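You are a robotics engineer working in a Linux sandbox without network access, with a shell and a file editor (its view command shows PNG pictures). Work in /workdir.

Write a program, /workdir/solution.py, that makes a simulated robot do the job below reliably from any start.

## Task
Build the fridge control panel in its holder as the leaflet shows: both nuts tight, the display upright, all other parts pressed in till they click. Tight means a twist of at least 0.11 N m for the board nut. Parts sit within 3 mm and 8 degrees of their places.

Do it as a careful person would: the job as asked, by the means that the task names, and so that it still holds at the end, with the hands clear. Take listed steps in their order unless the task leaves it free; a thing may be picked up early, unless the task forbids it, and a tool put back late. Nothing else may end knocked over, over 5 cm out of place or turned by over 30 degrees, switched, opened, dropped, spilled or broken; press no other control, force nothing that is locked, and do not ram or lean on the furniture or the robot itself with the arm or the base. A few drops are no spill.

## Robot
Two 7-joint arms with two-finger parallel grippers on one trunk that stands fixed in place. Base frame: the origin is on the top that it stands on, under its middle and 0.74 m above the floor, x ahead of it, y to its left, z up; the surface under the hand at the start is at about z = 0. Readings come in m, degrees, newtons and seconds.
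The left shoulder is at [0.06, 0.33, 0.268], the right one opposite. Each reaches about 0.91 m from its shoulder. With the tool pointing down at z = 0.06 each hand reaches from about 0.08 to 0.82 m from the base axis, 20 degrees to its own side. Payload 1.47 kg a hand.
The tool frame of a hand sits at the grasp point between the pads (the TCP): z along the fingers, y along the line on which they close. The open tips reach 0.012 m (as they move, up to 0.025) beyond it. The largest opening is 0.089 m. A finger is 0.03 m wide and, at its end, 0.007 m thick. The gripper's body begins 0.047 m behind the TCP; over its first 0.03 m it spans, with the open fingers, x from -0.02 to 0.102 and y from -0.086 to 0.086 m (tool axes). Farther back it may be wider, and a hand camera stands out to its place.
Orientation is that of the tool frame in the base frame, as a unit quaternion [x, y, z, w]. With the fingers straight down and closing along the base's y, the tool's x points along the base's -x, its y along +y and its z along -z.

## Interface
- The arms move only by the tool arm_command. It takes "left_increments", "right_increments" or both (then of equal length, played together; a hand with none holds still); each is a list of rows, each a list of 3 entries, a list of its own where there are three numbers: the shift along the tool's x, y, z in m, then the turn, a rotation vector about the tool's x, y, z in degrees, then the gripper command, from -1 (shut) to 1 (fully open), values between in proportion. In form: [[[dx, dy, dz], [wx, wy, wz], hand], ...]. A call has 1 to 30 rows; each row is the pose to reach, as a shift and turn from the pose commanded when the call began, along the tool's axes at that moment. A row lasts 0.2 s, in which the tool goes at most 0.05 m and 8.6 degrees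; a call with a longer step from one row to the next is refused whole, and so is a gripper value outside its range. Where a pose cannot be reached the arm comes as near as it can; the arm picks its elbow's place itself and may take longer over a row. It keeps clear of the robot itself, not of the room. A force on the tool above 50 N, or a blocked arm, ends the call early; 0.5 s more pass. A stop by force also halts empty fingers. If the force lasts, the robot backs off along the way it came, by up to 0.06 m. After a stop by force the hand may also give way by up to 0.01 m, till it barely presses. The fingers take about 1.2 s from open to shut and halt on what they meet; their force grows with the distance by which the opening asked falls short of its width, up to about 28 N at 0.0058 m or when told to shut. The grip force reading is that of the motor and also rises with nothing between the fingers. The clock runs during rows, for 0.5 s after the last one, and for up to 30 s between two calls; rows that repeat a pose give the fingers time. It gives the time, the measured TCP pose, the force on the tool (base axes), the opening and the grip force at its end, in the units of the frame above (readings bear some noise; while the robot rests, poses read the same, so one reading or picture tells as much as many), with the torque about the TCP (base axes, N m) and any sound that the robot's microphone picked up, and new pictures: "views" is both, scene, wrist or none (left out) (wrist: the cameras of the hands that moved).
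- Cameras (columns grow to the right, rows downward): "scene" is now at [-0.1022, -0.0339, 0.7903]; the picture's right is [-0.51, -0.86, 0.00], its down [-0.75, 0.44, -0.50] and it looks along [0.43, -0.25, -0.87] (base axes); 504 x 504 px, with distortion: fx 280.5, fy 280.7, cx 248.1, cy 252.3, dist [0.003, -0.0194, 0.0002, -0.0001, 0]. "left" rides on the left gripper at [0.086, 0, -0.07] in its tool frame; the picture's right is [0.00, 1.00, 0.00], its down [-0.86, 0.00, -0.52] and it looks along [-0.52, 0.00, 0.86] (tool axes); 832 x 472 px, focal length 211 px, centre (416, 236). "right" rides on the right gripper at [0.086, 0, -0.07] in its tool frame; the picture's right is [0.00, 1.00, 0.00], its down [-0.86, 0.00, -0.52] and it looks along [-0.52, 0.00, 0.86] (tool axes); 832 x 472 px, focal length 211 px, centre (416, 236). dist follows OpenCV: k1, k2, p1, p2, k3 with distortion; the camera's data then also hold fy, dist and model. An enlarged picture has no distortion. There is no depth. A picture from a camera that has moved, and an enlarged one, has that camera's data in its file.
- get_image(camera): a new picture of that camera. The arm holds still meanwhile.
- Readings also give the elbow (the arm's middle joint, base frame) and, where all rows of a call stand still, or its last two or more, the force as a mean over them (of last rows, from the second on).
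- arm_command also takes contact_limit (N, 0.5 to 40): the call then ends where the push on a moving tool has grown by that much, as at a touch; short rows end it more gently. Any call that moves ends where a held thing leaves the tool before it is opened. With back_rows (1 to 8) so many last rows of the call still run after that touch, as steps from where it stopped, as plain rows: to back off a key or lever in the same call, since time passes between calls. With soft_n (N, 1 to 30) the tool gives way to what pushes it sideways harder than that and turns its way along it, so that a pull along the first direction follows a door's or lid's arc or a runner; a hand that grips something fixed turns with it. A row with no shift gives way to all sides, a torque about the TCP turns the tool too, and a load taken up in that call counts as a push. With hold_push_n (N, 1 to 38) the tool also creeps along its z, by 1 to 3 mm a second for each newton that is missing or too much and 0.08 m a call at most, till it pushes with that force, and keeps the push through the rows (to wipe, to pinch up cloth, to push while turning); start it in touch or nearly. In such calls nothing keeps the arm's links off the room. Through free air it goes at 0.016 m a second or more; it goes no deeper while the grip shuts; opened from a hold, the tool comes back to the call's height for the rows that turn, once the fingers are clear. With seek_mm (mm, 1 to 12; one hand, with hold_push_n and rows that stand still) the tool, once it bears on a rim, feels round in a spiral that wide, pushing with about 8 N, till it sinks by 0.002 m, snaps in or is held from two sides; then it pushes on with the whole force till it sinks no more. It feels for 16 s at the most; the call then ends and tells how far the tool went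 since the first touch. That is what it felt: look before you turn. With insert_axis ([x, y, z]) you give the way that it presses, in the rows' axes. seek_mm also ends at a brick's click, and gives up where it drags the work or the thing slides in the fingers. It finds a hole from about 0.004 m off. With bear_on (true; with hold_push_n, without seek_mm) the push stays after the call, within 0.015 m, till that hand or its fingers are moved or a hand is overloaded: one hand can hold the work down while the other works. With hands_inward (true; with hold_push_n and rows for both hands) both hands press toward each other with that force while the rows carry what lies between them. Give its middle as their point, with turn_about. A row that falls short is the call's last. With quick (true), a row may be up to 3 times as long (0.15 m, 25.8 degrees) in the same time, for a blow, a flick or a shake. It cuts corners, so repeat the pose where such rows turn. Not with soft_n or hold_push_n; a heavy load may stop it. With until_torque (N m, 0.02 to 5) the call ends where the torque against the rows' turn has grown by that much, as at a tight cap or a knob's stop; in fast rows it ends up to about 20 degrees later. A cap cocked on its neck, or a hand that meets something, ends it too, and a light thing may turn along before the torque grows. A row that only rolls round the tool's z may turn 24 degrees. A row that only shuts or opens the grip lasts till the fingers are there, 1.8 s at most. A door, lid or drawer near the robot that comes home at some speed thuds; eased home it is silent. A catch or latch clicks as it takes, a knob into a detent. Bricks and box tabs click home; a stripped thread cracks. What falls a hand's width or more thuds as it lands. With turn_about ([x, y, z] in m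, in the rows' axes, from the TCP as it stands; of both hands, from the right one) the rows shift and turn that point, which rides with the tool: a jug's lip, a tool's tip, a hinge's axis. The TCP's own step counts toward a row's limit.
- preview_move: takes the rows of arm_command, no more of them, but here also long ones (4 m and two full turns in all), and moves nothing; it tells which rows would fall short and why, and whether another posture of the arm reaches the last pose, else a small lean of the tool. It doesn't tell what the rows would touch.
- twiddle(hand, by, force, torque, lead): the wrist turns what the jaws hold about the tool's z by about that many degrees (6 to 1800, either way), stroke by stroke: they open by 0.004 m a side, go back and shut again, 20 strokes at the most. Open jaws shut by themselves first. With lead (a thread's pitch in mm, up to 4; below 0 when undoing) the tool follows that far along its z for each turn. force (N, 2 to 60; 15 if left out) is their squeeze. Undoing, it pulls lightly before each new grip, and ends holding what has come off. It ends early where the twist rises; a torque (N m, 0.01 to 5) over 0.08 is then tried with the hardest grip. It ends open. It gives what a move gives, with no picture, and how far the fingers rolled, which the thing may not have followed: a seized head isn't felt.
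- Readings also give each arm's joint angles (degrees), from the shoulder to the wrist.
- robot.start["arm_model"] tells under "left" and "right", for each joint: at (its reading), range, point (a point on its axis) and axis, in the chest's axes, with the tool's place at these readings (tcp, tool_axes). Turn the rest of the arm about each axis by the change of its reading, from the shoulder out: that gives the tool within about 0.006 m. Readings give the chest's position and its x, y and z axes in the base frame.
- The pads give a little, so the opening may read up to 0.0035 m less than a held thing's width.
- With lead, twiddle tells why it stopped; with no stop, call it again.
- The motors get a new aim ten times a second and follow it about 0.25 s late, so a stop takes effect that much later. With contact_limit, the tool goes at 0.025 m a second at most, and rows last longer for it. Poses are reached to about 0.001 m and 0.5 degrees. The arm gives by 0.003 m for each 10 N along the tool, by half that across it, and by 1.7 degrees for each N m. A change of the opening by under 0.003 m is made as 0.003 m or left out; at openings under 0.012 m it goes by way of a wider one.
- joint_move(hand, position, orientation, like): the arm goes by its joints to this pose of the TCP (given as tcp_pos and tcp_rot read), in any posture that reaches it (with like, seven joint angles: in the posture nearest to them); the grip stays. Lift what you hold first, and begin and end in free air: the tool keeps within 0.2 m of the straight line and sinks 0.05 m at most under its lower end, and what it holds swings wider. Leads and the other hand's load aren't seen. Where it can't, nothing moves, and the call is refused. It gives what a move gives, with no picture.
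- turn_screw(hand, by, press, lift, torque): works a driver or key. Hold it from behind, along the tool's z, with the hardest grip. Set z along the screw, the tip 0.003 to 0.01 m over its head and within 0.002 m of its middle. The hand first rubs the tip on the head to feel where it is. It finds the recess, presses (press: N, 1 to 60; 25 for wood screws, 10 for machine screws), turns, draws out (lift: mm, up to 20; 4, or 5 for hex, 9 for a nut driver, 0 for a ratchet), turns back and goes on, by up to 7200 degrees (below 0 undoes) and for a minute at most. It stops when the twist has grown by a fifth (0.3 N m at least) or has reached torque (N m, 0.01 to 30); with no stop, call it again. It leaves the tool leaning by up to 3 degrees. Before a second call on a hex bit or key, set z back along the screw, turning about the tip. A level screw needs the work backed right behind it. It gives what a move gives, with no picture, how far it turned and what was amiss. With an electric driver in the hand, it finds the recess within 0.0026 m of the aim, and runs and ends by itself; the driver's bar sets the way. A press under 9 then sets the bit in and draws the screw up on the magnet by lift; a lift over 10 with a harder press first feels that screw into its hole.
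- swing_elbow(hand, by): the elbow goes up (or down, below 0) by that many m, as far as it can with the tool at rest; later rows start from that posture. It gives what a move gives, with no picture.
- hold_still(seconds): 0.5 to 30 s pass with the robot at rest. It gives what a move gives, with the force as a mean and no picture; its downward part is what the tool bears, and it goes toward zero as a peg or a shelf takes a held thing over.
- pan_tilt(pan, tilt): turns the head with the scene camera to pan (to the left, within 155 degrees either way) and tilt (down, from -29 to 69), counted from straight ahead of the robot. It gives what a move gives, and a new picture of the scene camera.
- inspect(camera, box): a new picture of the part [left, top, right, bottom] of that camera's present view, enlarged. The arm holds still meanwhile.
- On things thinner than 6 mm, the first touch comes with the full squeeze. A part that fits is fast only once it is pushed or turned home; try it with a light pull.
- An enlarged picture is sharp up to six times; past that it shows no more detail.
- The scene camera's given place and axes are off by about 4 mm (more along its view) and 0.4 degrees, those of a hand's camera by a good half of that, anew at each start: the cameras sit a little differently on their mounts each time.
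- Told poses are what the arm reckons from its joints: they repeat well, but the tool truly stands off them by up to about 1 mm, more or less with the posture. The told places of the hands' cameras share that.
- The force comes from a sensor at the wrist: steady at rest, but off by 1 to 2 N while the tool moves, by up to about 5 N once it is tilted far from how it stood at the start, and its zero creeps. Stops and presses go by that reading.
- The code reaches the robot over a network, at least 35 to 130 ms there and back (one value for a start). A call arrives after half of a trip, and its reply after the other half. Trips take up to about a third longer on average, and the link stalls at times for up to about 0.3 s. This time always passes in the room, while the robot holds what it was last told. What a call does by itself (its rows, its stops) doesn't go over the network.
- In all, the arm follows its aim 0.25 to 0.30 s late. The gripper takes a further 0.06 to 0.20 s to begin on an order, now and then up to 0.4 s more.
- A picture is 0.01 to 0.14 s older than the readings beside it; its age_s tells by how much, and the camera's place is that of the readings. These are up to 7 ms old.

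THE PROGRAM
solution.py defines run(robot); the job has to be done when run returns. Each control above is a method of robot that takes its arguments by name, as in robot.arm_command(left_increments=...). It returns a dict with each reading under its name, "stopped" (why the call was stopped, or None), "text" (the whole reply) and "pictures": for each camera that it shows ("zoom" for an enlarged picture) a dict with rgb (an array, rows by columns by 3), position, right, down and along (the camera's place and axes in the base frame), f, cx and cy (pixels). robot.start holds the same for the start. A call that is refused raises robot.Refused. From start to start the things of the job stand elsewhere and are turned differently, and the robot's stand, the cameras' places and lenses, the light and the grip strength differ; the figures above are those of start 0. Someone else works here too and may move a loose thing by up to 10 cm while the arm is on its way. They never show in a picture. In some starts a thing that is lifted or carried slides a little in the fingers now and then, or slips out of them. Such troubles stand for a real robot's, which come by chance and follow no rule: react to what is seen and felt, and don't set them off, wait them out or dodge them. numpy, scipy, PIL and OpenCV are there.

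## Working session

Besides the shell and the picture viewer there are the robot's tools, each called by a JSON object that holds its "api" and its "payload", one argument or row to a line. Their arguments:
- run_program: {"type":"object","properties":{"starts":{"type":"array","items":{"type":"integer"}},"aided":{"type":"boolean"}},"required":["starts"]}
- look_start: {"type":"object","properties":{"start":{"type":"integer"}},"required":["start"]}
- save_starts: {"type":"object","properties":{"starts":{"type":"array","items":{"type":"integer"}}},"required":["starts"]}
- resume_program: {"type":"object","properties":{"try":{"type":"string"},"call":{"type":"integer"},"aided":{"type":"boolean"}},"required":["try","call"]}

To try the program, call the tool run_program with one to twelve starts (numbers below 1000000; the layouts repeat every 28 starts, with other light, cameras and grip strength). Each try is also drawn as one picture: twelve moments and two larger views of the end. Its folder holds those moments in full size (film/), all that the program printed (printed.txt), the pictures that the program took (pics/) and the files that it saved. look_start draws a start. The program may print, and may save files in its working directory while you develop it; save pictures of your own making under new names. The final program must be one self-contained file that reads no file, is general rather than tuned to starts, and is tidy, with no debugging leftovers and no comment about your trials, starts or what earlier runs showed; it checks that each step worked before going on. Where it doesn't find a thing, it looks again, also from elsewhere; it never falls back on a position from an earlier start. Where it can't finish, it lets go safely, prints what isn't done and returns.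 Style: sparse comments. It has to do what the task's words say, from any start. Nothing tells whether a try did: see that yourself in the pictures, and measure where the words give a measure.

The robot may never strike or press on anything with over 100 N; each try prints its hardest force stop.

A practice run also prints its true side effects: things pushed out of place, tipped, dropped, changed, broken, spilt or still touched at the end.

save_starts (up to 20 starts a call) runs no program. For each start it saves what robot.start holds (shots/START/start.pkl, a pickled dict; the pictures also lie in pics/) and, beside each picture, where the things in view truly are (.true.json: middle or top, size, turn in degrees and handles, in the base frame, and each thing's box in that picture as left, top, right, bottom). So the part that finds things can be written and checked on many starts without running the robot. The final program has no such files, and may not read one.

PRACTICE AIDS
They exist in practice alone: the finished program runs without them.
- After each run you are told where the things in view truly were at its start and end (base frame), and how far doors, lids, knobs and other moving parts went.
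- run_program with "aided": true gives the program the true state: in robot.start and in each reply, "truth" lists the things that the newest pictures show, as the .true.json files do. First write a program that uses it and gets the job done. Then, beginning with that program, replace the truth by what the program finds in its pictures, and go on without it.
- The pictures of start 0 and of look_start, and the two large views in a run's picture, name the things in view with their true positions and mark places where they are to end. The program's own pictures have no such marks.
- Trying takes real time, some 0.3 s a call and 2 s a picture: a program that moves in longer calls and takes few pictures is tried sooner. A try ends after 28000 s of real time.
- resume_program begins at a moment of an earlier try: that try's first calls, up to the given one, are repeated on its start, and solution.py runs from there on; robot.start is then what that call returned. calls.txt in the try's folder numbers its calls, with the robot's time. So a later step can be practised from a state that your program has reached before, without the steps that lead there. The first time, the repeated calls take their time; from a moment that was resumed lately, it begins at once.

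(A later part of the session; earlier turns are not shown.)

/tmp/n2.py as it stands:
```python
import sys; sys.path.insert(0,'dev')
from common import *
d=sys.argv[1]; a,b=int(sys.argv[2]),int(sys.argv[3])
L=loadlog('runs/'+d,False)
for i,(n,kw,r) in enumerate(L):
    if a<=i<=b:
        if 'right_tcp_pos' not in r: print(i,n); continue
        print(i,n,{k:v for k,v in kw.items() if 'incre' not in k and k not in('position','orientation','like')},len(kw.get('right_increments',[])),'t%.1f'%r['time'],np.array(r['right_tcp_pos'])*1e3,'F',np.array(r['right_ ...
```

{"api": "run_program", "payload": {
  "starts": [1,2,6,56,70,59,63,69,73,75,80,82],
  "aided": true
}}

```text
start 1: the program ran to its end; ended at 1018 s after 577 calls; force stops 0; side effects: none; picture: runs/020_start1/film.png
truly, at the start (base frame, m): circuit board middle [0.106, -0.027, 0.013], turned 87.0 degrees; board nut middle [0.242, 0.005, 0.006], turned 70.0 degrees; board nut middle [0.292, -0.432, 0.006], turned -172.0 degrees; fuse middle [0.387, 0.01, 0.015], turned -90.0 degrees; relay middle [0.524, 0.032, 0.009], turned 113.0 degrees; buzzer middle [0.369, -0.16, 0.009], turned 164.0 degrees; number display middle [0.469, -0.419, 0.009], turned 106.0 degrees; panel cover middle [0.472, -0.181, 0.017], turned -92.0 degrees; orange key cap middle [0.256, -0.345, 0.008], turned -3.0 degrees; blue key cap middle [0.342, -0.396, 0.008], turned 110.0 degrees; green key cap middle [0.4, -0.407, 0.008], turned 31.0 degrees; fuse rest middle [0.388, 0.01, 0.007], turned -90.0 degrees; panel back plate middle [0.315, -0.165, 0.026], turned -90.0 degrees; board rest middle [0.174, -0.216, 0.006], turned -85.0 degrees; leaflet middle [0.633, -0.223, 0.133], turned -93.0 degrees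; dishcloth middle [0.391, 0.224, 0.016], its own corners [[0.37, 0.205, 0.001], [0.388, 0.119, 0.009], [0.335, 0.232, 0.035], [0.481, 0.317, 0.001]], 32% lying open
truly, at the end (base frame, m): circuit board middle [0.316, -0.165, 0.039], turned -90.0 degrees; board nut middle [0.316, -0.302, 0.034], turned -29.0 degrees; board nut middle [0.316, -0.026, 0.034], turned 149.0 degrees; fuse middle [0.316, -0.067, 0.038], turned -90.0 degrees; relay middle [0.316, -0.103, 0.038], turned 180.0 degrees; buzzer middle [0.316, -0.133, 0.038], turned 166.0 degrees; number display middle [0.316, -0.177, 0.038], turned -90.0 degrees; panel cover middle [0.316, -0.164, 0.035], turned -90.0 degrees; orange key cap middle [0.316, -0.217, 0.054], turned 42.0 degrees; blue key cap middle [0.317, -0.243, 0.054], turned 125.0 degrees; green key cap middle [0.317, -0.269, 0.054], turned 121.0 degrees; scouring block middle [0.265, 0.346, 0.039], turned 0.0 degrees; mist bottle middle [0.265, 0.417, 0.056], turned -90.0 degrees; dishcloth middle [0.391, 0.224, 0.016], its own corners [[0.37, 0.205, 0.001], [0.388, 0.119, 0.009], [0.335, 0.232, 0.035], [0.481, 0.317, 0.001]], 32% lying open; panel back plate middle [0.316, -0.164, 0.026], turned -90.0 degrees; drip cup middle [0.265, 0.488, 0.022], turned -90.0 degrees
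Trying again: the nut is not in the fingers.
The panel is built.

start 2: the program ran to its end; ended at 540 s after 263 calls; force stops 0; side effects: none; picture: runs/020_start2/film.png
truly, at the start (base frame, m): circuit board middle [0.225, -0.253, 0.025], turned 92.0 degrees; board nut middle [0.369, 0.01, 0.006], turned 131.0 degrees; board nut middle [0.252, -0.092, 0.006], turned 125.0 degrees; fuse middle [0.409, -0.081, 0.015], turned -97.0 degrees; relay middle [0.155, 0.063, 0.009], turned -92.0 degrees; buzzer middle [0.387, -0.413, 0.009], turned 80.0 degrees; number display middle [0.178, -0.008, 0.009], turned 71.0 degrees; panel cover middle [0.476, -0.212, 0.017], turned -88.0 degrees; orange key cap middle [0.393, -0.222, 0.008], turned 107.0 degrees; blue key cap middle [0.411, -0.494, 0.008], turned 9.0 degrees; green key cap middle [0.15, -0.196, 0.008], turned 111.0 degrees; fuse rest middle [0.409, -0.081, 0.007], turned -97.0 degrees; panel back plate middle [0.315, -0.215, 0.026], turned -90.0 degrees; leaflet middle [0.645, -0.256, 0.133], turned -84.0 degrees; board rest middle [0.213, -0.23, 0.006], turned -91.0 degrees; dishcloth middle [0.391, 0.174, 0.016], its own corners [[0.37, 0.155, 0.001], [0.388, 0.069, 0.009], [0.335, 0.182, 0.035], [0.481, 0.267, 0.001]], 32% lying open
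truly, at the end (base frame, m): circuit board middle [0.315, -0.214, 0.039], turned -90.0 degrees; board nut middle [0.369, 0.01, 0.006], turned 131.0 degrees; board nut middle [0.315, -0.352, 0.034], turned -15.0 degrees; fuse middle [0.409, -0.081, 0.015], turned -97.0 degrees; relay middle [0.155, 0.063, 0.009], turned -92.0 degrees; buzzer middle [0.387, -0.413, 0.009], turned 80.0 degrees; number display middle [0.178, -0.008, 0.009], turned 71.0 degrees; panel cover middle [0.476, -0.212, 0.017], turned -88.0 degrees; orange key cap middle [0.393, -0.222, 0.008], turned 107.0 degrees; blue key cap middle [0.411, -0.494, 0.008], turned 9.0 degrees; green key cap middle [0.15, -0.196, 0.008], turned 111.0 degrees; mist bottle middle [0.265, 0.367, 0.056], turned -90.0 degrees; scouring block middle [0.265, 0.296, 0.039], turned 0.0 degrees; drip cup middle [0.265, 0.438, 0.022], turned -90.0 degrees; teal cleaning caddy middle [0.425, 0.427, 0.023], turned -90.0 degrees; dishcloth middle [0.391, 0.174, 0.016], its own corners [[0.37, 0.155, 0.001], [0.388, 0.069, 0.009], [0.335, 0.182, 0.035], [0.481, 0.267, 0.001]], 32% lying open
Trying again: the board is not in the fingers.
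Stopped, because a nut does not get tight. Not fitted: nut, nut, fuse, buzzer, relay, display, cover, orange cap, blue cap, green cap.

start 6: the program ran to its end; ended at 1008 s after 575 calls; force stops 0; side effects: none; picture: runs/020_start6/film.png
truly, at the start (base frame, m): circuit board middle [0.206, -0.202, 0.025], turned -93.0 degrees; board nut middle [0.343, 0.073, 0.006], turned -178.0 degrees; board nut middle [0.397, -0.254, 0.006], turned 67.0 degrees; fuse middle [0.399, -0.004, 0.015], turned -97.0 degrees; relay middle [0.301, 0.118, 0.009], turned -88.0 degrees; buzzer middle [0.413, -0.438, 0.009], turned -105.0 degrees; number display middle [0.217, 0.0, 0.009], turned -179.0 degrees; panel cover middle [0.48, -0.165, 0.017], turned -90.0 degrees; orange key cap middle [0.279, -0.449, 0.008], turned -87.0 degrees; blue key cap middle [0.127, -0.041, 0.008], turned -81.0 degrees; green key cap middle [0.382, -0.121, 0.008], turned 115.0 degrees; fuse rest middle [0.399, -0.004, 0.007], turned -97.0 degrees; panel back plate middle [0.315, -0.165, 0.026], turned -90.0 degrees; board rest middle [0.206, -0.202, 0.006], turned -93.0 degrees; leaflet middle [0.646, -0.198, 0.133], turned -85.0 degrees; dishcloth middle [0.391, 0.224, 0.016], its own corners [[0.37, 0.206, 0.001], [0.388, 0.119, 0.009], [0.335, 0.232, 0.035], [0.481, 0.317, 0.001]], 32% lying open
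truly, at the end (base frame, m): circuit board middle [0.315, -0.164, 0.039], turned -90.0 degrees; board nut middle [0.316, -0.026, 0.034], turned 155.0 degrees; board nut middle [0.316, -0.302, 0.034], turned 97.0 degrees; fuse middle [0.315, -0.065, 0.038], turned -90.0 degrees; relay middle [0.315, -0.102, 0.038], turned -91.0 degrees; buzzer middle [0.315, -0.132, 0.038], turned 0.0 degrees; number display middle [0.315, -0.176, 0.038], turned -90.0 degrees; panel cover middle [0.316, -0.164, 0.035], turned -90.0 degrees; orange key cap middle [0.315, -0.216, 0.054], turned -12.0 degrees; blue key cap middle [0.315, -0.242, 0.054], turned -126.0 degrees; green key cap middle [0.549, -0.289, 0.007], turned 5.0 degrees; scouring block middle [0.265, 0.346, 0.039], turned 0.0 degrees; mist bottle middle [0.265, 0.417, 0.056], turned -90.0 degrees; dishcloth middle [0.391, 0.224, 0.016], its own corners [[0.37, 0.206, 0.001], [0.388, 0.119, 0.009], [0.335, 0.232, 0.035], [0.481, 0.317, 0.001]], 32% lying open; drip cup middle [0.265, 0.488, 0.022], turned -90.0 degrees; teal cleaning caddy middle [0.425, 0.477, 0.023], turned -90.0 degrees
Trying again: the nut is not in the fingers.
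Trying again: the right arm was stopped on its way.
Trying again: the green cap is not where it was.
Trying again: the green cap is not where it was.
Trying again: the green cap is not where it was.
Trying again: the green cap is not where it was.
Trying again: the green cap is not where it was.
Trying again: the green cap is not where it was.
Trying again: the green cap is not where it was.
Stopped, because the green cap could not be fitted. Not fitted: green cap.

start 56: the program ran to its end; ended at 499 s after 240 calls; force stops 0; side effects: none; picture: runs/020_start56/film.png
truly, at the start (base frame, m): circuit board middle [0.225, -0.229, 0.025], turned -88.0 degrees; board nut middle [0.251, 0.008, 0.006], turned 31.0 degrees; fuse middle [0.403, -0.107, 0.015], turned -92.0 degrees; relay middle [0.498, -0.054, 0.009], turned 173.0 degrees; buzzer middle [0.2, -0.499, 0.009], turned 5.0 degrees; number display middle [0.105, -0.206, 0.009], turned -161.0 degrees; panel cover middle [0.48, -0.265, 0.017], turned -90.0 degrees; orange key cap middle [0.4, -0.173, 0.008], turned 173.0 degrees; blue key cap middle [0.118, -0.267, 0.008], turned 13.0 degrees; green key cap middle [0.414, -0.303, 0.008], turned -34.0 degrees; fuse rest middle [0.404, -0.107, 0.007], turned -92.0 degrees; panel back plate middle [0.315, -0.265, 0.026], turned -90.0 degrees; leaflet middle [0.637, -0.286, 0.133], turned -94.0 degrees; dishcloth middle [0.391, 0.124, 0.016], its own corners [[0.37, 0.106, 0.001], [0.388, 0.019, 0.009], [0.335, 0.132, 0.035], [0.481, 0.217, 0.001]], 32% lying open; board rest middle [0.225, -0.229, 0.006], turned -88.0 degrees; scouring block middle [0.265, 0.246, 0.039], turned 0.0 degrees
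truly, at the end (base frame, m): circuit board middle [0.315, -0.264, 0.039], turned -90.0 degrees; board nut middle [0.251, 0.008, 0.006], turned 31.0 degrees; board nut middle [0.315, -0.402, 0.034], turned 84.0 degrees; fuse middle [0.403, -0.107, 0.015], turned -92.0 degrees; relay middle [0.498, -0.054, 0.009], turned 173.0 degrees; buzzer middle [0.2, -0.499, 0.009], turned 5.0 degrees; number display middle [0.105, -0.206, 0.009], turned -161.0 degrees; panel cover middle [0.48, -0.265, 0.017], turned -90.0 degrees; orange key cap middle [0.4, -0.173, 0.008], turned 173.0 degrees; blue key cap middle [0.118, -0.267, 0.008], turned 13.0 degrees; green key cap middle [0.414, -0.303, 0.008], turned -34.0 degrees; mist bottle middle [0.265, 0.317, 0.056], turned -90.0 degrees; scouring block middle [0.265, 0.246, 0.039], turned 0.0 degrees; drip cup middle [0.265, 0.388, 0.022], turned -90.0 degrees; teal cleaning caddy middle [0.425, 0.377, 0.023], turned -90.0 degrees; handle divider middle [0.41, 0.555, 0.069], turned -90.0 degrees
Stopped, because a nut does not get tight. Not fitted: nut, nut, fuse, buzzer, relay, display, cover, orange cap, blue cap, green cap.

start 70: the program ran to its end; ended at 811 s after 371 calls; force stops 0; side effects: none; picture: runs/020_start70/film.png
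truly, at the start (base frame, m): circuit board middle [0.191, -0.132, 0.025], turned -101.0 degrees; board nut middle [0.083, -0.152, 0.006], turned -117.0 degrees; board nut middle [0.149, -0.226, 0.006], turned 35.0 degrees; fuse middle [0.366, 0.055, 0.015], turned -92.0 degrees; relay middle [0.41, -0.263, 0.009], turned 117.0 degrees; buzzer middle [0.324, -0.389, 0.009], turned 78.0 degrees; number display middle [0.376, -0.417, 0.009], turned -71.0 degrees; panel cover middle [0.48, -0.154, 0.017], turned -86.0 degrees; orange key cap middle [0.19, -0.413, 0.008], turned 109.0 degrees; blue key cap middle [0.093, -0.26, 0.008], turned -104.0 degrees; green key cap middle [0.41, -0.199, 0.008], turned 146.0 degrees; panel back plate middle [0.315, -0.165, 0.026], turned -90.0 degrees; fuse rest middle [0.367, 0.055, 0.007], turned -92.0 degrees; leaflet middle [0.636, -0.1, 0.133], turned -91.0 degrees; board rest middle [0.226, -0.169, 0.006], turned -91.0 degrees; dishcloth middle [0.391, 0.224, 0.016], its own corners [[0.37, 0.206, 0.001], [0.388, 0.119, 0.009], [0.335, 0.232, 0.035], [0.481, 0.317, 0.001]], 32% lying open
truly, at the end (base frame, m): circuit board middle [0.316, -0.165, 0.039], turned -90.0 degrees; board nut middle [0.315, -0.303, 0.034], turned 126.0 degrees; board nut middle [0.316, -0.027, 0.034], turned -50.0 degrees; fuse middle [0.366, 0.055, 0.015], turned -92.0 degrees; relay middle [0.41, -0.263, 0.009], turned 117.0 degrees; buzzer middle [0.324, -0.389, 0.009], turned 78.0 degrees; number display middle [0.376, -0.417, 0.009], turned -71.0 degrees; panel cover middle [0.48, -0.154, 0.017], turned -86.0 degrees; orange key cap middle [0.19, -0.413, 0.008], turned 109.0 degrees; blue key cap middle [0.093, -0.26, 0.008], turned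 -104.0 degrees; green key cap middle [0.41, -0.199, 0.008], turned 146.0 degrees; scouring block middle [0.265, 0.346, 0.039], turned 0.0 degrees; mist bottle middle [0.265, 0.417, 0.056], turned -90.0 degrees; dishcloth middle [0.391, 0.224, 0.016], its own corners [[0.37, 0.206, 0.001], [0.388, 0.119, 0.009], [0.335, 0.232, 0.035], [0.481, 0.317, 0.001]], 32% lying open; drip cup middle [0.265, 0.488, 0.022], turned -90.0 degrees; teal cleaning caddy middle [0.425, 0.477, 0.023], turned -90.0 degrees
Trying again: the nut is not in the fingers.
Stopped, because a nut does not get tight. Not fitted: nut, fuse, buzzer, relay, display, cover, orange cap, blue cap, green cap.

start 59: the program ran to its end; ended at 501 s after 245 calls; force stops 0; side effects: none; picture: runs/020_start59/film.png
truly, at the start (base frame, m): circuit board middle [0.22, -0.165, 0.025], turned -90.0 degrees; board nut middle [0.169, -0.318, 0.006], turned 63.0 degrees; board nut middle [0.272, -0.478, 0.006], turned 170.0 degrees; fuse middle [0.426, -0.024, 0.015], turned -92.0 degrees; relay middle [0.217, 0.05, 0.009], turned -63.0 degrees; buzzer middle [0.303, 0.063, 0.009], turned -151.0 degrees; number display middle [0.154, -0.162, 0.009], turned -7.0 degrees; panel cover middle [0.448, -0.239, 0.017], turned -92.0 degrees; orange key cap middle [0.158, -0.274, 0.008], turned 90.0 degrees; blue key cap middle [0.569, -0.403, 0.008], turned -104.0 degrees; fuse rest middle [0.426, -0.024, 0.007], turned -92.0 degrees; panel back plate middle [0.315, -0.165, 0.026], turned -90.0 degrees; board rest middle [0.22, -0.165, 0.006], turned -90.0 degrees; leaflet middle [0.653, -0.157, 0.133], turned -90.0 degrees; dishcloth middle [0.391, 0.224, 0.016], its own corners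 [[0.37, 0.206, 0.001], [0.388, 0.119, 0.009], [0.335, 0.232, 0.035], [0.481, 0.317, 0.001]], 32% lying open
truly, at the end (base frame, m): circuit board middle [0.315, -0.164, 0.039], turned -91.0 degrees; board nut middle [0.169, -0.318, 0.006], turned 63.0 degrees; board nut middle [0.315, -0.302, 0.034], turned 150.0 degrees; fuse middle [0.426, -0.024, 0.015], turned -92.0 degrees; relay middle [0.217, 0.05, 0.009], turned -63.0 degrees; buzzer middle [0.303, 0.063, 0.009], turned -151.0 degrees; number display middle [0.154, -0.162, 0.009], turned -7.0 degrees; panel cover middle [0.448, -0.239, 0.017], turned -92.0 degrees; orange key cap middle [0.158, -0.274, 0.008], turned 90.0 degrees; blue key cap middle [0.569, -0.403, 0.008], turned -104.0 degrees; green key cap middle [0.124, -0.119, 0.008], turned -1.0 degrees; scouring block middle [0.265, 0.346, 0.039], turned 0.0 degrees; mist bottle middle [0.265, 0.417, 0.056], turned -90.0 degrees; dishcloth middle [0.391, 0.224, 0.016], its own corners [[0.37, 0.206, 0.001], [0.388, 0.119, 0.009], [0.335, 0.232, 0.035], [0.481, 0.317, 0.001]], 32% lying open; drip cup middle [0.265, 0.488, 0.022], turned -90.0 degrees; teal cleaning caddy middle [0.425, 0.477, 0.023], turned -90.0 degrees
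Stopped, because a nut does not get tight. Not fitted: nut, nut, fuse, buzzer, relay, display, cover, orange cap, blue cap, green cap.

start 63: the program ran to its end; ended at 343 s after 227 calls; force stops 0; side effects: none; picture: runs/020_start63/film.png
truly, at the start (base frame, m): circuit board middle [0.159, -0.28, 0.025], turned 86.0 degrees; board nut middle [0.101, -0.182, 0.006], turned -75.0 degrees; board nut middle [0.332, -0.246, 0.006], turned -144.0 degrees; fuse middle [0.387, -0.054, 0.015], turned -87.0 degrees; relay middle [0.439, -0.066, 0.009], turned -47.0 degrees; buzzer middle [0.247, 0.054, 0.009], turned -78.0 degrees; number display middle [0.208, -0.478, 0.009], turned 154.0 degrees; panel cover middle [0.391, -0.26, 0.017], turned -90.0 degrees; orange key cap middle [0.304, -0.44, 0.008], turned 144.0 degrees; blue key cap middle [0.409, -0.466, 0.008], turned -63.0 degrees; green key cap middle [0.273, -0.488, 0.008], turned 43.0 degrees; fuse rest middle [0.388, -0.054, 0.007], turned -87.0 degrees; leaflet middle [0.579, -0.252, 0.133], turned -92.0 degrees; panel back plate middle [0.265, -0.215, 0.026], turned -90.0 degrees; dishcloth middle [0.341, 0.174, 0.016], its own corners [[0.32, 0.156, 0.001], [0.338, 0.069, 0.009], [0.285, 0.182, 0.035], [0.431, 0.267, 0.001]], 32% lying open; board rest middle [0.175, -0.189, 0.006], turned -87.0 degrees
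truly, at the end (base frame, m): circuit board middle [0.141, -0.282, 0.02], turned 87.0 degrees; board nut middle [0.101, -0.182, 0.006], turned -75.0 degrees; board nut middle [0.332, -0.246, 0.006], turned -144.0 degrees; fuse middle [0.387, -0.054, 0.015], turned -87.0 degrees; relay middle [0.439, -0.066, 0.009], turned -47.0 degrees; buzzer middle [0.247, 0.054, 0.009], turned -78.0 degrees; number display middle [0.208, -0.478, 0.009], turned 154.0 degrees; panel cover middle [0.391, -0.26, 0.017], turned -90.0 degrees; orange key cap middle [0.304, -0.44, 0.008], turned 144.0 degrees; blue key cap middle [0.409, -0.466, 0.008], turned -63.0 degrees; green key cap middle [0.273, -0.488, 0.008], turned 43.0 degrees; mist bottle middle [0.215, 0.367, 0.056], turned -90.0 degrees; scouring block middle [0.215, 0.296, 0.039], turned 0.0 degrees; teal cleaning caddy middle [0.375, 0.427, 0.023], turned -90.0 degrees; leaflet middle [0.594, 0.402, 0.133], turned -90.0 degrees; drip cup middle [0.215, 0.438, 0.022], turned -90.0 degrees
Trying again: the board is not in the fingers.
Trying again: the board is out of reach.
Trying again: the board is out of reach.
Trying again: the board is out of reach.
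Trying again: the board is out of reach.
Trying again: the board is out of reach.
Trying again: the board is out of reach.
Trying again: the board is out of reach.
Stopped, because the board could not be fitted. Not fitted: board, nut, nut, fuse, buzzer, relay, display, cover, orange cap, blue cap, green cap.

start 69: the program ran to its end; ended at 508 s after 240 calls; force stops 0; side effects: none; picture: runs/020_start69/film.png
truly, at the start (base frame, m): circuit board middle [0.193, -0.225, 0.02], turned 85.0 degrees; board nut middle [0.394, -0.359, 0.006], turned 99.0 degrees; fuse middle [0.413, -0.003, 0.015], turned -90.0 degrees; relay middle [0.36, 0.064, 0.009], turned 131.0 degrees; buzzer middle [0.502, 0.03, 0.009], turned 171.0 degrees; number display middle [0.26, 0.119, 0.009], turned 19.0 degrees; panel cover middle [0.474, -0.16, 0.017], turned 91.0 degrees; orange key cap middle [0.413, -0.408, 0.008], turned 175.0 degrees; blue key cap middle [0.329, -0.421, 0.008], turned -28.0 degrees; green key cap middle [0.194, -0.42, 0.008], turned 66.0 degrees; fuse rest middle [0.413, -0.003, 0.007], turned -90.0 degrees; panel back plate middle [0.315, -0.165, 0.026], turned -90.0 degrees; board rest middle [0.231, -0.13, 0.006], turned -88.0 degrees; leaflet middle [0.642, -0.194, 0.133], turned -93.0 degrees; dishcloth middle [0.391, 0.224, 0.016], its own corners [[0.37, 0.205, 0.001], [0.388, 0.119, 0.009], [0.335, 0.232, 0.035], [0.481, 0.317, 0.001]], 32% lying open
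truly, at the end (base frame, m): circuit board middle [0.315, -0.164, 0.039], turned -90.0 degrees; board nut middle [0.115, -0.104, 0.006], turned 53.0 degrees; board nut middle [0.315, -0.303, 0.034], turned 60.0 degrees; fuse middle [0.413, -0.003, 0.015], turned -90.0 degrees; relay middle [0.36, 0.064, 0.009], turned 131.0 degrees; buzzer middle [0.502, 0.03, 0.009], turned 171.0 degrees; number display middle [0.26, 0.119, 0.009], turned 19.0 degrees; panel cover middle [0.474, -0.16, 0.017], turned 91.0 degrees; orange key cap middle [0.413, -0.408, 0.008], turned 175.0 degrees; blue key cap middle [0.329, -0.421, 0.008], turned -28.0 degrees; green key cap middle [0.194, -0.42, 0.008], turned 66.0 degrees; scouring block middle [0.265, 0.346, 0.039], turned 0.0 degrees; mist bottle middle [0.265, 0.417, 0.056], turned -90.0 degrees; dishcloth middle [0.391, 0.224, 0.016], its own corners [[0.37, 0.205, 0.001], [0.388, 0.119, 0.009], [0.335, 0.232, 0.035], [0.481, 0.317, 0.001]], 32% lying open; drip cup middle [0.265, 0.488, 0.022], turned -90.0 degrees; teal cleaning caddy middle [0.425, 0.477, 0.023], turned -90.0 degrees
Stopped, because a nut does not get tight. Not fitted: nut, nut, fuse, buzzer, relay, display, cover, orange cap, blue cap, green cap.

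start 73: the program ran to its end; ended at 1196 s after 696 calls; force stops 0; side effects: none; picture: runs/020_start73/film.png
truly, at the start (base frame, m): circuit board middle [0.215, -0.117, 0.025], turned -93.0 degrees; board nut middle [0.251, 0.119, 0.006], turned -163.0 degrees; board nut middle [0.205, -0.299, 0.006], turned -80.0 degrees; fuse middle [0.39, 0.044, 0.015], turned -91.0 degrees; relay middle [0.379, -0.072, 0.009], turned 118.0 degrees; buzzer middle [0.155, 0.081, 0.009], turned 110.0 degrees; number display middle [0.096, -0.229, 0.009], turned 66.0 degrees; panel cover middle [0.472, -0.135, 0.017], turned 88.0 degrees; orange key cap middle [0.241, -0.459, 0.008], turned 72.0 degrees; blue key cap middle [0.457, -0.406, 0.008], turned -37.0 degrees; green key cap middle [0.381, -0.473, 0.008], turned 67.0 degrees; fuse rest middle [0.391, 0.044, 0.007], turned -91.0 degrees; leaflet middle [0.631, -0.193, 0.133], turned -89.0 degrees; panel back plate middle [0.315, -0.165, 0.026], turned -90.0 degrees; dishcloth middle [0.391, 0.224, 0.016], its own corners [[0.37, 0.206, 0.001], [0.388, 0.119, 0.009], [0.335, 0.232, 0.035], [0.481, 0.317, 0.001]], 32% lying open; board rest middle [0.215, -0.117, 0.006], turned -93.0 degrees
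truly, at the end (base frame, m): circuit board middle [0.316, -0.164, 0.039], turned -90.0 degrees; fuse middle [0.316, -0.066, 0.038], turned -90.0 degrees; relay middle [0.316, -0.102, 0.038], turned 90.0 degrees; number display middle [0.316, -0.176, 0.038], turned -90.0 degrees; panel cover middle [0.316, -0.164, 0.035], turned -90.0 degrees; orange key cap middle [0.316, -0.216, 0.054], turned 163.0 degrees; blue key cap middle [0.316, -0.242, 0.054], turned 8.0 degrees; green key cap middle [0.316, -0.268, 0.054], turned -173.0 degrees; scouring block middle [0.265, 0.346, 0.039], turned 0.0 degrees; mist bottle middle [0.265, 0.417, 0.056], turned -90.0 degrees; dishcloth middle [0.391, 0.224, 0.016], its own corners [[0.37, 0.206, 0.001], [0.388, 0.119, 0.009], [0.335, 0.232, 0.035], [0.481, 0.317, 0.001]], 32% lying open; panel back plate middle [0.316, -0.164, 0.026], turned -90.0 degrees; drip cup middle [0.265, 0.488, 0.022], turned -90.0 degrees; teal cleaning caddy middle [0.425, 0.477, 0.023], turned -90.0 degrees
Trying again: the fingers do not get round the nut.
Trying again: the display does not go into its place.
The panel is built.

start 75: the program ran to its end; ended at 1271 s after 730 calls; force stops 0; side effects: none; picture: runs/020_start75/film.png
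truly, at the start (base frame, m): circuit board middle [0.23, -0.393, 0.025], turned -89.0 degrees; board nut middle [0.218, -0.076, 0.006], turned -44.0 degrees; board nut middle [0.391, -0.625, 0.006], turned -171.0 degrees; fuse middle [0.41, -0.208, 0.015], turned -105.0 degrees; relay middle [0.193, -0.202, 0.009], turned -32.0 degrees; buzzer middle [0.169, -0.385, 0.009], turned 136.0 degrees; number display middle [0.37, -0.117, 0.009], turned -171.0 degrees; panel cover middle [0.484, -0.396, 0.017], turned -91.0 degrees; orange key cap middle [0.407, -0.436, 0.008], turned -104.0 degrees; blue key cap middle [0.577, -0.522, 0.008], turned 115.0 degrees; green key cap middle [0.073, -0.578, 0.008], turned -98.0 degrees; dishcloth middle [0.391, 0.024, 0.016], its own corners [[0.37, 0.006, 0.001], [0.388, -0.081, 0.009], [0.335, 0.032, 0.035], [0.481, 0.117, 0.001]], 32% lying open; fuse rest middle [0.41, -0.208, 0.007], turned -105.0 degrees; scouring block middle [0.265, 0.146, 0.039], turned 0.0 degrees; mist bottle middle [0.265, 0.217, 0.056], turned -90.0 degrees; leaflet middle [0.636, -0.266, 0.133], turned -90.0 degrees
truly, at the end (base frame, m): circuit board middle [0.316, -0.364, 0.039], turned -90.0 degrees; board nut middle [0.316, -0.227, 0.034], turned -89.0 degrees; board nut middle [0.316, -0.503, 0.034], turned -172.0 degrees; fuse middle [0.316, -0.267, 0.038], turned -90.0 degrees; relay middle [0.316, -0.302, 0.038], turned 0.0 degrees; number display middle [0.316, -0.376, 0.038], turned -90.0 degrees; panel cover middle [0.316, -0.365, 0.035], turned -90.0 degrees; orange key cap middle [0.316, -0.416, 0.054], turned -119.0 degrees; blue key cap middle [0.316, -0.442, 0.054], turned 160.0 degrees; green key cap middle [0.316,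 -0.468, 0.054], turned 7.0 degrees; handle divider middle [0.41, 0.455, 0.069], turned -90.0 degrees; mist bottle middle [0.265, 0.217, 0.056], turned -90.0 degrees; scrubbing brush middle [0.265, 0.43, 0.039], turned -90.0 degrees; drip cup middle [0.265, 0.288, 0.022], turned -90.0 degrees; teal cleaning caddy middle [0.425, 0.277, 0.023], turned -90.0 degrees; scouring block middle [0.265, 0.146, 0.039], turned 0.0 degrees
The panel is built.

start 80: the program ran to its end; ended at 1727 s after 986 calls; force stops 0; side effects: none; picture: runs/020_start80/film.png
truly, at the start (base frame, m): circuit board middle [0.12, -0.109, 0.015], turned 178.0 degrees; board nut middle [0.305, 0.064, 0.006], turned -24.0 degrees; board nut middle [0.268, -0.386, 0.006], turned 116.0 degrees; fuse middle [0.398, -0.044, 0.015], turned -104.0 degrees; relay middle [0.134, -0.209, 0.009], turned 147.0 degrees; buzzer middle [0.399, -0.209, 0.009], turned -25.0 degrees; number display middle [0.382, -0.428, 0.009], turned -41.0 degrees; panel cover middle [0.475, -0.096, 0.017], turned -93.0 degrees; orange key cap middle [0.196, -0.355, 0.008], turned -126.0 degrees; blue key cap middle [0.128, -0.403, 0.008], turned 9.0 degrees; green key cap middle [0.222, -0.409, 0.008], turned 28.0 degrees; fuse rest middle [0.399, -0.044, 0.007], turned -104.0 degrees; leaflet middle [0.641, -0.146, 0.133], turned -93.0 degrees; panel back plate middle [0.315, -0.165, 0.026], turned -90.0 degrees; board rest middle [0.221, -0.136, 0.006], turned -88.0 degrees; dishcloth middle [0.391, 0.224, 0.016], its own corners [[0.37, 0.206, 0.001], [0.388, 0.119, 0.009], [0.335, 0.232, 0.035], [0.481, 0.317, 0.001]], 32% lying open
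truly, at the end (base frame, m): circuit board middle [0.316, -0.164, 0.039], turned -90.0 degrees; board nut middle [0.315, -0.026, 0.034], turned -52.0 degrees; board nut middle [0.316, -0.302, 0.034], turned 112.0 degrees; fuse middle [0.316, -0.065, 0.038], turned -90.0 degrees; buzzer middle [0.316, -0.132, 0.038], turned -69.0 degrees; number display middle [0.316, -0.176, 0.038], turned -90.0 degrees; panel cover middle [0.315, -0.164, 0.035], turned -90.0 degrees; orange key cap middle [0.316, -0.216, 0.054], turned -80.0 degrees; blue key cap middle [0.128, -0.403, 0.008], turned 9.0 degrees; green key cap middle [0.222, -0.409, 0.008], turned 28.0 degrees; scouring block middle [0.265, 0.346, 0.039], turned 0.0 degrees; mist bottle middle [0.265, 0.417, 0.056], turned -90.0 degrees; dishcloth middle [0.391, 0.224, 0.016], its own corners [[0.37, 0.206, 0.001], [0.388, 0.119, 0.009], [0.335, 0.232, 0.035], [0.481, 0.317, 0.001]], 32% lying open; leaflet middle [0.644, 0.452, 0.133], turned -90.0 degrees; teal cleaning caddy middle [0.425, 0.477, 0.023], turned -90.0 degrees
Trying again: the fingers do not get round the relay.
Trying again: the right hand does not get to its place.
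Trying again: the right hand does not get to its place.
Trying again: the blue cap is out of reach.
Trying again: the blue cap is out of reach.
Trying again: the blue cap is out of reach.
Trying again: the right hand does not get to its place.
Trying again: the blue cap is out of reach.
Trying again: the right hand does not get to its place.
Trying again: the blue cap is out of reach.
Stopped, because the blue cap could not be fitted. Not fitted: blue cap, green cap.

start 82: the program ran to its end; ended at 517 s after 361 calls; force stops 0; side effects: none; picture: runs/020_start82/film.png
truly, at the start (base frame, m): circuit board middle [0.168, -0.304, 0.02], turned 85.0 degrees; board nut middle [0.187, -0.014, 0.006], turned -84.0 degrees; fuse middle [0.478, 0.007, 0.015], turned -81.0 degrees; relay middle [0.388, 0.062, 0.009], turned 13.0 degrees; buzzer middle [0.409, -0.197, 0.009], turned 41.0 degrees; number display middle [0.318, -0.426, 0.009], turned 37.0 degrees; panel cover middle [0.477, -0.209, 0.017], turned -90.0 degrees; orange key cap middle [0.357, -0.373, 0.008], turned 16.0 degrees; blue key cap middle [0.384, -0.311, 0.008], turned -93.0 degrees; green key cap middle [0.393, -0.066, 0.008], turned 156.0 degrees; fuse rest middle [0.479, 0.007, 0.007], turned -81.0 degrees; leaflet middle [0.625, -0.185, 0.133], turned -91.0 degrees; panel back plate middle [0.315, -0.165, 0.026], turned -90.0 degrees; dishcloth middle [0.391, 0.224, 0.016], its own corners [[0.37, 0.205, 0.001], [0.388, 0.119, 0.009], [0.335, 0.232, 0.035], [0.481, 0.317, 0.001]], 32% lying open; board rest middle [0.213, -0.157, 0.006], turned -92.0 degrees
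truly, at the end (base frame, m): circuit board middle [0.168, -0.304, 0.02], turned 85.0 degrees; board nut middle [0.187, -0.014, 0.006], turned -84.0 degrees; board nut middle [0.088, -0.18, 0.006], turned 2.0 degrees; fuse middle [0.478, 0.007, 0.015], turned -81.0 degrees; relay middle [0.388, 0.062, 0.009], turned 13.0 degrees; buzzer middle [0.409, -0.197, 0.009], turned 41.0 degrees; number display middle [0.318, -0.426, 0.009], turned 37.0 degrees; panel cover middle [0.477, -0.209, 0.017], turned -90.0 degrees; orange key cap middle [0.357, -0.373, 0.008], turned 16.0 degrees; blue key cap middle [0.384, -0.311, 0.008], turned -93.0 degrees; green key cap middle [0.393, -0.066, 0.008], turned 156.0 degrees; scouring block middle [0.265, 0.346, 0.039], turned 0.0 degrees; mist bottle middle [0.265, 0.417, 0.056], turned -90.0 degrees; dishcloth middle [0.391, 0.224, 0.016], its own corners [[0.37, 0.205, 0.001], [0.388, 0.119, 0.009], [0.335, 0.232, 0.035], [0.481, 0.317, 0.001]], 32% lying open; leaflet middle [0.625, -0.185, 0.133], turned -91.0 degrees; drip cup middle [0.265, 0.488, 0.022], turned -90.0 degrees
Trying again: the board is out of reach.
Trying again: the board is out of reach.
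Trying again: the board is out of reach.
Trying again: the board is out of reach.
Trying again: the board is out of reach.
Trying again: the board is out of reach.
Trying again: the board is out of reach.
Trying again: the board is out of reach.
Stopped, because the board could not be fitted. Not fitted: board, nut, nut, fuse, buzzer, relay, display, cover, orange cap, blue cap, green cap.
```

```bash
cd /workdir
for s in 2 56 70 59 69; do echo "== $s"; grep -E "stroke|touch|screw" runs/020_start$s/trace.txt | cut -c1-90 | awk 'NR<=14 || NR>200' | sed -E 's/ +/ /g' | tr '\n' ';' | cut -c1-900; echo; done
```

```text
== 2
 136 t234 stroke 36 24 0.1 False sum 720 Mz 0.03 ([0.032, 0.043], 0); 156 t296 stroke 36 24 0.1 False sum 1404 Mz 0.02 ([0.031, 0.042], 0); 179 t372 stroke 36 7 0.1 True sum 2124 Mz 0.01 ([0.029, 0.04], 0); 181 t378 stroke 36 2 0.16 False sum 2160 Mz 0.1 ([0.029, 0.04], 0); 184 t386 stroke 36 2 0.16 False sum 2196 Mz 0.07 ([0.029, 0.04], 0); 187 t393 stroke 36 2 0.16 False sum 2232 Mz 0.02 ([0.029, 0.04], 0); 190 t402 stroke 36 2 0.16 False sum 2268 Mz -0.01 ([0.029, 0.04], 0); 199 t415 touch 0.2; 209 t430 stroke 36 24 0.1 True sum 2340 Mz 0.01 ([0.029, 0.04], 0); 211 t436 stroke 36 2 0.16 False sum 2376 Mz -0.07 ([0.029, 0.04], 0); 214 t444 stroke 36 2 0.16 False sum 2412 Mz -0.06 ([0.029, 0.04], 0); 217 t452 stroke 36 2 0.16 False sum 2448 Mz -0.04 ([0.029, 0.04], 0); 220 t460 stroke 36 2 0.16 False sum 2484 Mz -0.03 ([0.029, 0.04], 0); 227 t472 touch 1.2;

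== 56
 113 t191 stroke 36 24 0.1 False sum 720 Mz 0.01 ([0.032, 0.043], 0); 133 t254 stroke 36 24 0.1 False sum 1404 Mz 0.01 ([0.031, 0.042], 0); 154 t327 stroke 36 7 0.1 False sum 2124 Mz -0.02 ([0.029, 0.04], 0); 158 t333 stroke 36 7 0.1 True sum 2160 Mz 0.0 ([0.029, 0.04], 0); 160 t339 stroke 36 2 0.16 False sum 2196 Mz 0.11 ([0.029, 0.04], 0); 163 t347 stroke 36 2 0.16 False sum 2232 Mz 0.12 ([0.029, 0.04], 0); 166 t355 stroke 36 2 0.16 False sum 2268 Mz 0.0 ([0.029, 0.04], 0); 169 t363 stroke 36 2 0.16 False sum 2304 Mz -0.08 ([0.029, 0.04], 0); 177 t375 touch 1.2; 186 t390 stroke 36 24 0.1 True sum 2376 Mz -0.01 ([0.029, 0.04], 0); 188 t396 stroke 36 2 0.16 False sum 2412 Mz -0.04 ([0.029, 0.04], 0); 191 t404 stroke 36 2 0.16 False sum 2448 Mz 0.04 ([0.029, 0.04], 0); 194 t412 stroke 36 2 0.16 False sum 2484 Mz 0.08 ([0.029, 0.04], 0); 197 t420 stroke 36 2 0.16 False sum 2520 Mz 0.11 ([0

== 70
 106 t184 stroke 96 24 0.1 False sum 768 Mz 0.01 ([0.032, 0.043], 0); 114 t214 stroke 96 24 0.1 False sum 1440 Mz 0.01 ([0.03, 0.041], 0); 124 t252 stroke 96 7 0.1 True sum 2112 Mz 0.0 ([0.029, 0.04], 0); 126 t259 stroke 36 2 0.16 False sum 2148 Mz -0.03 ([0.029, 0.04], 0); 129 t267 stroke 36 2 0.16 False sum 2184 Mz 0.0 ([0.029, 0.04], 0); 132 t275 stroke 36 2 0.16 False sum 2220 Mz 0.05 ([0.029, 0.04], 0); 135 t283 stroke 36 2 0.16 False sum 2256 Mz 0.04 ([0.029, 0.04], 0); 144 t296 touch 0.6; 153 t315 stroke 96 24 0.1 True sum 2448 Mz 0.01 ([0.029, 0.04], 0); 155 t322 stroke 36 2 0.16 False sum 2484 Mz 0.06 ([0.029, 0.04], 0); 158 t329 stroke 36 2 0.16 False sum 2520 Mz 0.19 ([0.029, 0.04], 0); 167 t344 touch -0.4; 167 t344 screw None; 244 t502 stroke 36 24 0.1 False sum 720 Mz 0.01 ([0.032, 0.043], 0);

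== 59
 112 t194 stroke 36 24 0.1 False sum 720 Mz 0.02 ([0.032, 0.043], 0); 132 t254 stroke 36 24 0.1 False sum 1404 Mz 0.0 ([0.031, 0.042], 0); 153 t326 stroke 36 7 0.1 False sum 2124 Mz 0.06 ([0.029, 0.04], 0); 157 t333 stroke 36 7 0.1 True sum 2160 Mz 0.0 ([0.029, 0.04], 0); 159 t339 stroke 36 2 0.16 False sum 2196 Mz -0.02 ([0.029, 0.04], 0); 162 t347 stroke 36 2 0.16 False sum 2232 Mz 0.01 ([0.029, 0.04], 0); 165 t354 stroke 36 2 0.16 False sum 2268 Mz 0.02 ([0.029, 0.04], 0); 168 t362 stroke 36 2 0.16 False sum 2304 Mz 0.07 ([0.029, 0.04], 0); 174 t373 touch -0.2; 185 t388 stroke 36 24 0.1 True sum 2376 Mz -0.01 ([0.029, 0.04], 0); 187 t394 stroke 36 2 0.16 False sum 2412 Mz 0.04 ([0.029, 0.04], 0); 190 t402 stroke 36 2 0.16 False sum 2448 Mz 0.05 ([0.029, 0.04], 0); 193 t409 stroke 36 2 0.16 False sum 2484 Mz 0.08 ([0.029, 0.04], 0); 196 t417 stroke 36 2 0.16 False sum 2520 Mz 0.09 ([0.

== 69
 107 t192 stroke 36 24 0.1 False sum 720 Mz 0.01 ([0.032, 0.043], 0); 127 t254 stroke 36 24 0.1 False sum 1404 Mz 0.01 ([0.031, 0.042], 0); 148 t328 stroke 36 7 0.1 False sum 2124 Mz 0.04 ([0.029, 0.04], 0); 155 t337 stroke 36 7 0.1 True sum 2160 Mz 0.0 ([0.029, 0.04], 0); 157 t343 stroke 36 2 0.16 False sum 2196 Mz 0.12 ([0.029, 0.04], 0); 160 t351 stroke 36 2 0.16 False sum 2232 Mz 0.09 ([0.029, 0.04], 0); 163 t358 stroke 36 2 0.16 False sum 2268 Mz 0.09 ([0.029, 0.04], 0); 166 t366 stroke 36 2 0.16 False sum 2304 Mz 0.12 ([0.029, 0.04], 0); 173 t378 touch 0.3; 182 t392 stroke 36 24 0.1 True sum 2376 Mz -0.01 ([0.029, 0.04], 0); 184 t399 stroke 36 2 0.16 False sum 2412 Mz 0.12 ([0.029, 0.04], 0); 187 t407 stroke 36 2 0.16 False sum 2448 Mz 0.04 ([0.029, 0.04], 0); 190 t415 stroke 36 2 0.16 False sum 2484 Mz -0.02 ([0.029, 0.04], 0); 193 t423 stroke 36 2 0.16 False sum 2520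 Mz -0.06 ([0
```

```bash
cd /workdir; python /tmp/n2.py 020_start70 118 126 | cut -c1-200; cat > solution.py <<'E'
import numpy as np
def run(robot):
    O=2*.0255/.0887-1
    def cmd(rows,**k): return robot.arm_command(right_increments=[[[0,0,z],[0,0,a],g] for z,a,g in rows],**k)
    def yaw(r):
        t=robot.inspect(camera='right',box=[300,200,532,400])['truth']
        n=min((x for x in t if x['name']=='board nut'),key=lambda x:np.linalg.norm(np.subtract(x['centre'],r['right_tcp_pos']))); return n['yaw'],n['foot_top_z'][0]
    def say(tag,r): print(tag,'q7',r['right_joint angles'][6],'Mz',r['right_moment'][2],'Fz',r['right_contact_force'][2],'z',r['right_tcp_pos'][2],'g',r['right_gripper_force'],(r['stopped'] or '')[:17])
    r=cmd([(0,0,O)]*3); q0=r['right_joint angles'][6]; z0=r['right_tcp_pos'][2]; print('nut',yaw(r),q0,z0)
    def regrip(r,sw):
        r=cmd([(0,0,O)]*2); d=(q0-sw)-r['right_joint angles'][6]; n=int(abs(d)/20)+1
        return cmd([(r['right_tcp_pos'][2]-z0,d*(k+1)/n,O) for k in range(n)]+[(r['right_tcp_pos'][2]-z0,d,-1)]*2)
    for T,pace,n in ((.08,4,20),(.08,2,15),(.08,2,15),(.12,2,15),(.16,2,15),(.16,2,15),(.2,2,15),(.25,2,15),(.3,2,15),(.16,6,6),(.25,6,6)):
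        r=regrip(r,pace*n); a=r['right_joint angles'][6]; m=r['right_moment'][2]
        r=cmd([(0,pace*(k+1),-1) for k in range(n)],until_torque=T); say(f'T{T} p{pace} m0 {m} turned {r["right_joint angles"][6]-a:.1f}',r)
        r=cmd([(0,0,O)]*2); print('    nut',yaw(r))
    for T in (.15,.25):
        r=regrip(r,20); r=robot.twiddle(hand='right',by=20,force=30,torque=T,lead=.8); print([l for l in r['text'].split('\n') if ':' not in l[:32] or 'roll' in l or 'twi' in l or 'stop' in l],r.get('heard')); print('    nut',yaw(r))
E
```

```text
118 arm_command {'until_torque': 0.1} 12 t231.9 [ 315.2 -303.9   58.7] F [-0.3  0.8  0.1] M [-0.03  0.   -0.02] o19.2 q7 136.9  None
119 arm_command {'until_torque': 0.1} 22 t238.1 [ 315.2 -303.8   58.6] F [-0.6  0.6  0.5] M [-0.01 -0.01 -0.01] o19.5 q7 136.3  None
120 arm_command {'until_torque': 0.1} 22 t244.1 [ 315.6 -303.7   59.4] F [-1.5  0.4  3.5] M [0.   0.02 0.01] o20.1 q7 136.3  None
121 arm_command {'until_torque': 0.1} 22 t249.8 [ 315.3 -303.9   59.1] F [0.5 1.  0. ] M [-0.05 -0.1  -0.11] o19.2 q7 129.1 stopped in row 21 (right hand): the torq None
122 arm_command {} 3 t251.5 [ 315.4 -303.9   59.1] F [0.  0.1 0.1] M [-0.03 -0.01 -0.01] o25.2 q7 129.1  None
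123 arm_command {} 2 t252.5 [ 315.4 -303.8   59.8] F [0.  0.1 0.1] M [-0.01  0.    0.  ] o25.2 q7 135.8  None
124 inspect
125 arm_command {'until_torque': 0.16} 24 t258.9 [ 315.2 -303.    60. ] F [0.  0.2 0.2] M [ 0.02 -0.01 -0.03] o19.5 q7 135.3  None
126 inspect
```

{"api": "resume_program", "payload": {
  "try": "020_start70",
  "call": 120,
  "aided": true
}}

```text
start 70: the program ran to its end; ended at 344 s after 65 calls; force stops 0; side effects: none; picture: runs/021_start70/film.png
truly, at the start (base frame, m): circuit board middle [0.191, -0.132, 0.025], turned -101.0 degrees; board nut middle [0.083, -0.152, 0.006], turned -117.0 degrees; board nut middle [0.149, -0.226, 0.006], turned 35.0 degrees; fuse middle [0.366, 0.055, 0.015], turned -92.0 degrees; relay middle [0.41, -0.263, 0.009], turned 117.0 degrees; buzzer middle [0.324, -0.389, 0.009], turned 78.0 degrees; number display middle [0.376, -0.417, 0.009], turned -71.0 degrees; panel cover middle [0.48, -0.154, 0.017], turned -86.0 degrees; orange key cap middle [0.19, -0.413, 0.008], turned 109.0 degrees; blue key cap middle [0.093, -0.26, 0.008], turned -104.0 degrees; green key cap middle [0.41, -0.199, 0.008], turned 146.0 degrees; panel back plate middle [0.315, -0.165, 0.026], turned -90.0 degrees; fuse rest middle [0.367, 0.055, 0.007], turned -92.0 degrees; leaflet middle [0.636, -0.1, 0.133], turned -91.0 degrees; board rest middle [0.226, -0.169, 0.006], turned -91.0 degrees; dishcloth middle [0.391, 0.224, 0.016], its own corners [[0.37, 0.206, 0.001], [0.388, 0.119, 0.009], [0.335, 0.232, 0.035], [0.481, 0.317, 0.001]], 32% lying open
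truly, at the end (base frame, m): circuit board middle [0.315, -0.164, 0.039], turned -90.0 degrees; board nut middle [0.315, -0.302, 0.034], turned 137.0 degrees; board nut middle [0.149, -0.226, 0.006], turned 35.0 degrees; fuse middle [0.366, 0.055, 0.015], turned -92.0 degrees; relay middle [0.41, -0.263, 0.009], turned 117.0 degrees; buzzer middle [0.324, -0.389, 0.009], turned 78.0 degrees; number display middle [0.376, -0.417, 0.009], turned -71.0 degrees; panel cover middle [0.48, -0.154, 0.017], turned -86.0 degrees; blue key cap middle [0.093, -0.26, 0.008], turned -104.0 degrees; green key cap middle [0.41, -0.199, 0.008], turned 146.0 degrees; panel back plate middle [0.315, -0.164, 0.026], turned -90.0 degrees; board rest middle [0.226, -0.169, 0.006], turned -91.0 degrees; fuse rest middle [0.367, 0.055, 0.007], turned -92.0 degrees; leaflet middle [0.636, -0.1, 0.133], turned -91.0 degrees; scouring block middle [0.265, 0.346, 0.039], turned 0.0 degrees; mist bottle middle [0.265, 0.417, 0.056], turned -90.0 degrees
nut (-119.0, 0.029) 136.7 0.0586
T0.08 p4 m0 0.01 turned 72.0 q7 136.5 Mz -0.01 Fz 0.3 z 0.0585 g 27.8 stopped in row 20
    nut (160.0, 0.029)
T0.08 p2 m0 0.03 turned 2.3 q7 111.8 Mz -0.08 Fz 0.0 z 0.0585 g 28.0 stopped in row 3 
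    nut (157.0, 0.029)
T0.08 p2 m0 0.06 turned 1.4 q7 108.8 Mz -0.07 Fz 0.4 z 0.0585 g 28.1 stopped in row 3 
    nut (154.0, 0.029)
T0.12 p2 m0 0.01 turned 0.5 q7 107.4 Mz -0.02 Fz 0.1 z 0.0584 g 27.8 stopped in row 2 
    nut (152.0, 0.029)
T0.16 p2 m0 0.03 turned 1.8 q7 108.3 Mz -0.07 Fz 0.5 z 0.0583 g 27.9 stopped in row 3 
    nut (149.0, 0.029)
T0.16 p2 m0 0.01 turned 0.9 q7 107.7 Mz -0.09 Fz 0.2 z 0.0583 g 28.0 stopped in row 2 
    nut (148.0, 0.029)
T0.2 p2 m0 -0.05 turned 1.9 q7 108.6 Mz -0.07 Fz -0.1 z 0.0581 g 27.6 stopped in row 3 
    nut (147.0, 0.029)
T0.25 p2 m0 -0.01 turned 6.2 q7 113.0 Mz 0.0 Fz 0.1 z 0.0592 g 27.5 stopped in row 5 
    nut (145.0, 0.029)
T0.3 p2 m0 -0.03 turned 8.4 q7 116.1 Mz 0.11 Fz 0.2 z 0.0591 g 27.5 stopped in row 6 
    nut (142.0, 0.029)
T0.16 p6 m0 -0.01 turned 10.3 q7 112.8 Mz -0.12 Fz 0.2 z 0.0589 g 27.5 stopped in row 3 
    nut (142.0, 0.029)
T0.25 p6 m0 -0.03 turned 13.8 q7 115.6 Mz -0.06 Fz 0.1 z 0.0585 g 28.4 stopped in row 4 
    nut (141.0, 0.029)
['fingers rolled: 0.0', 'stopped: the twist at the wrist rose to the torque asked for'] None
    nut (139.0, 0.029)
['fingers rolled: 1.0', 'stopped: the twist at the wrist rose to the torque asked for'] None
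    nut (137.0, 0.029)
```

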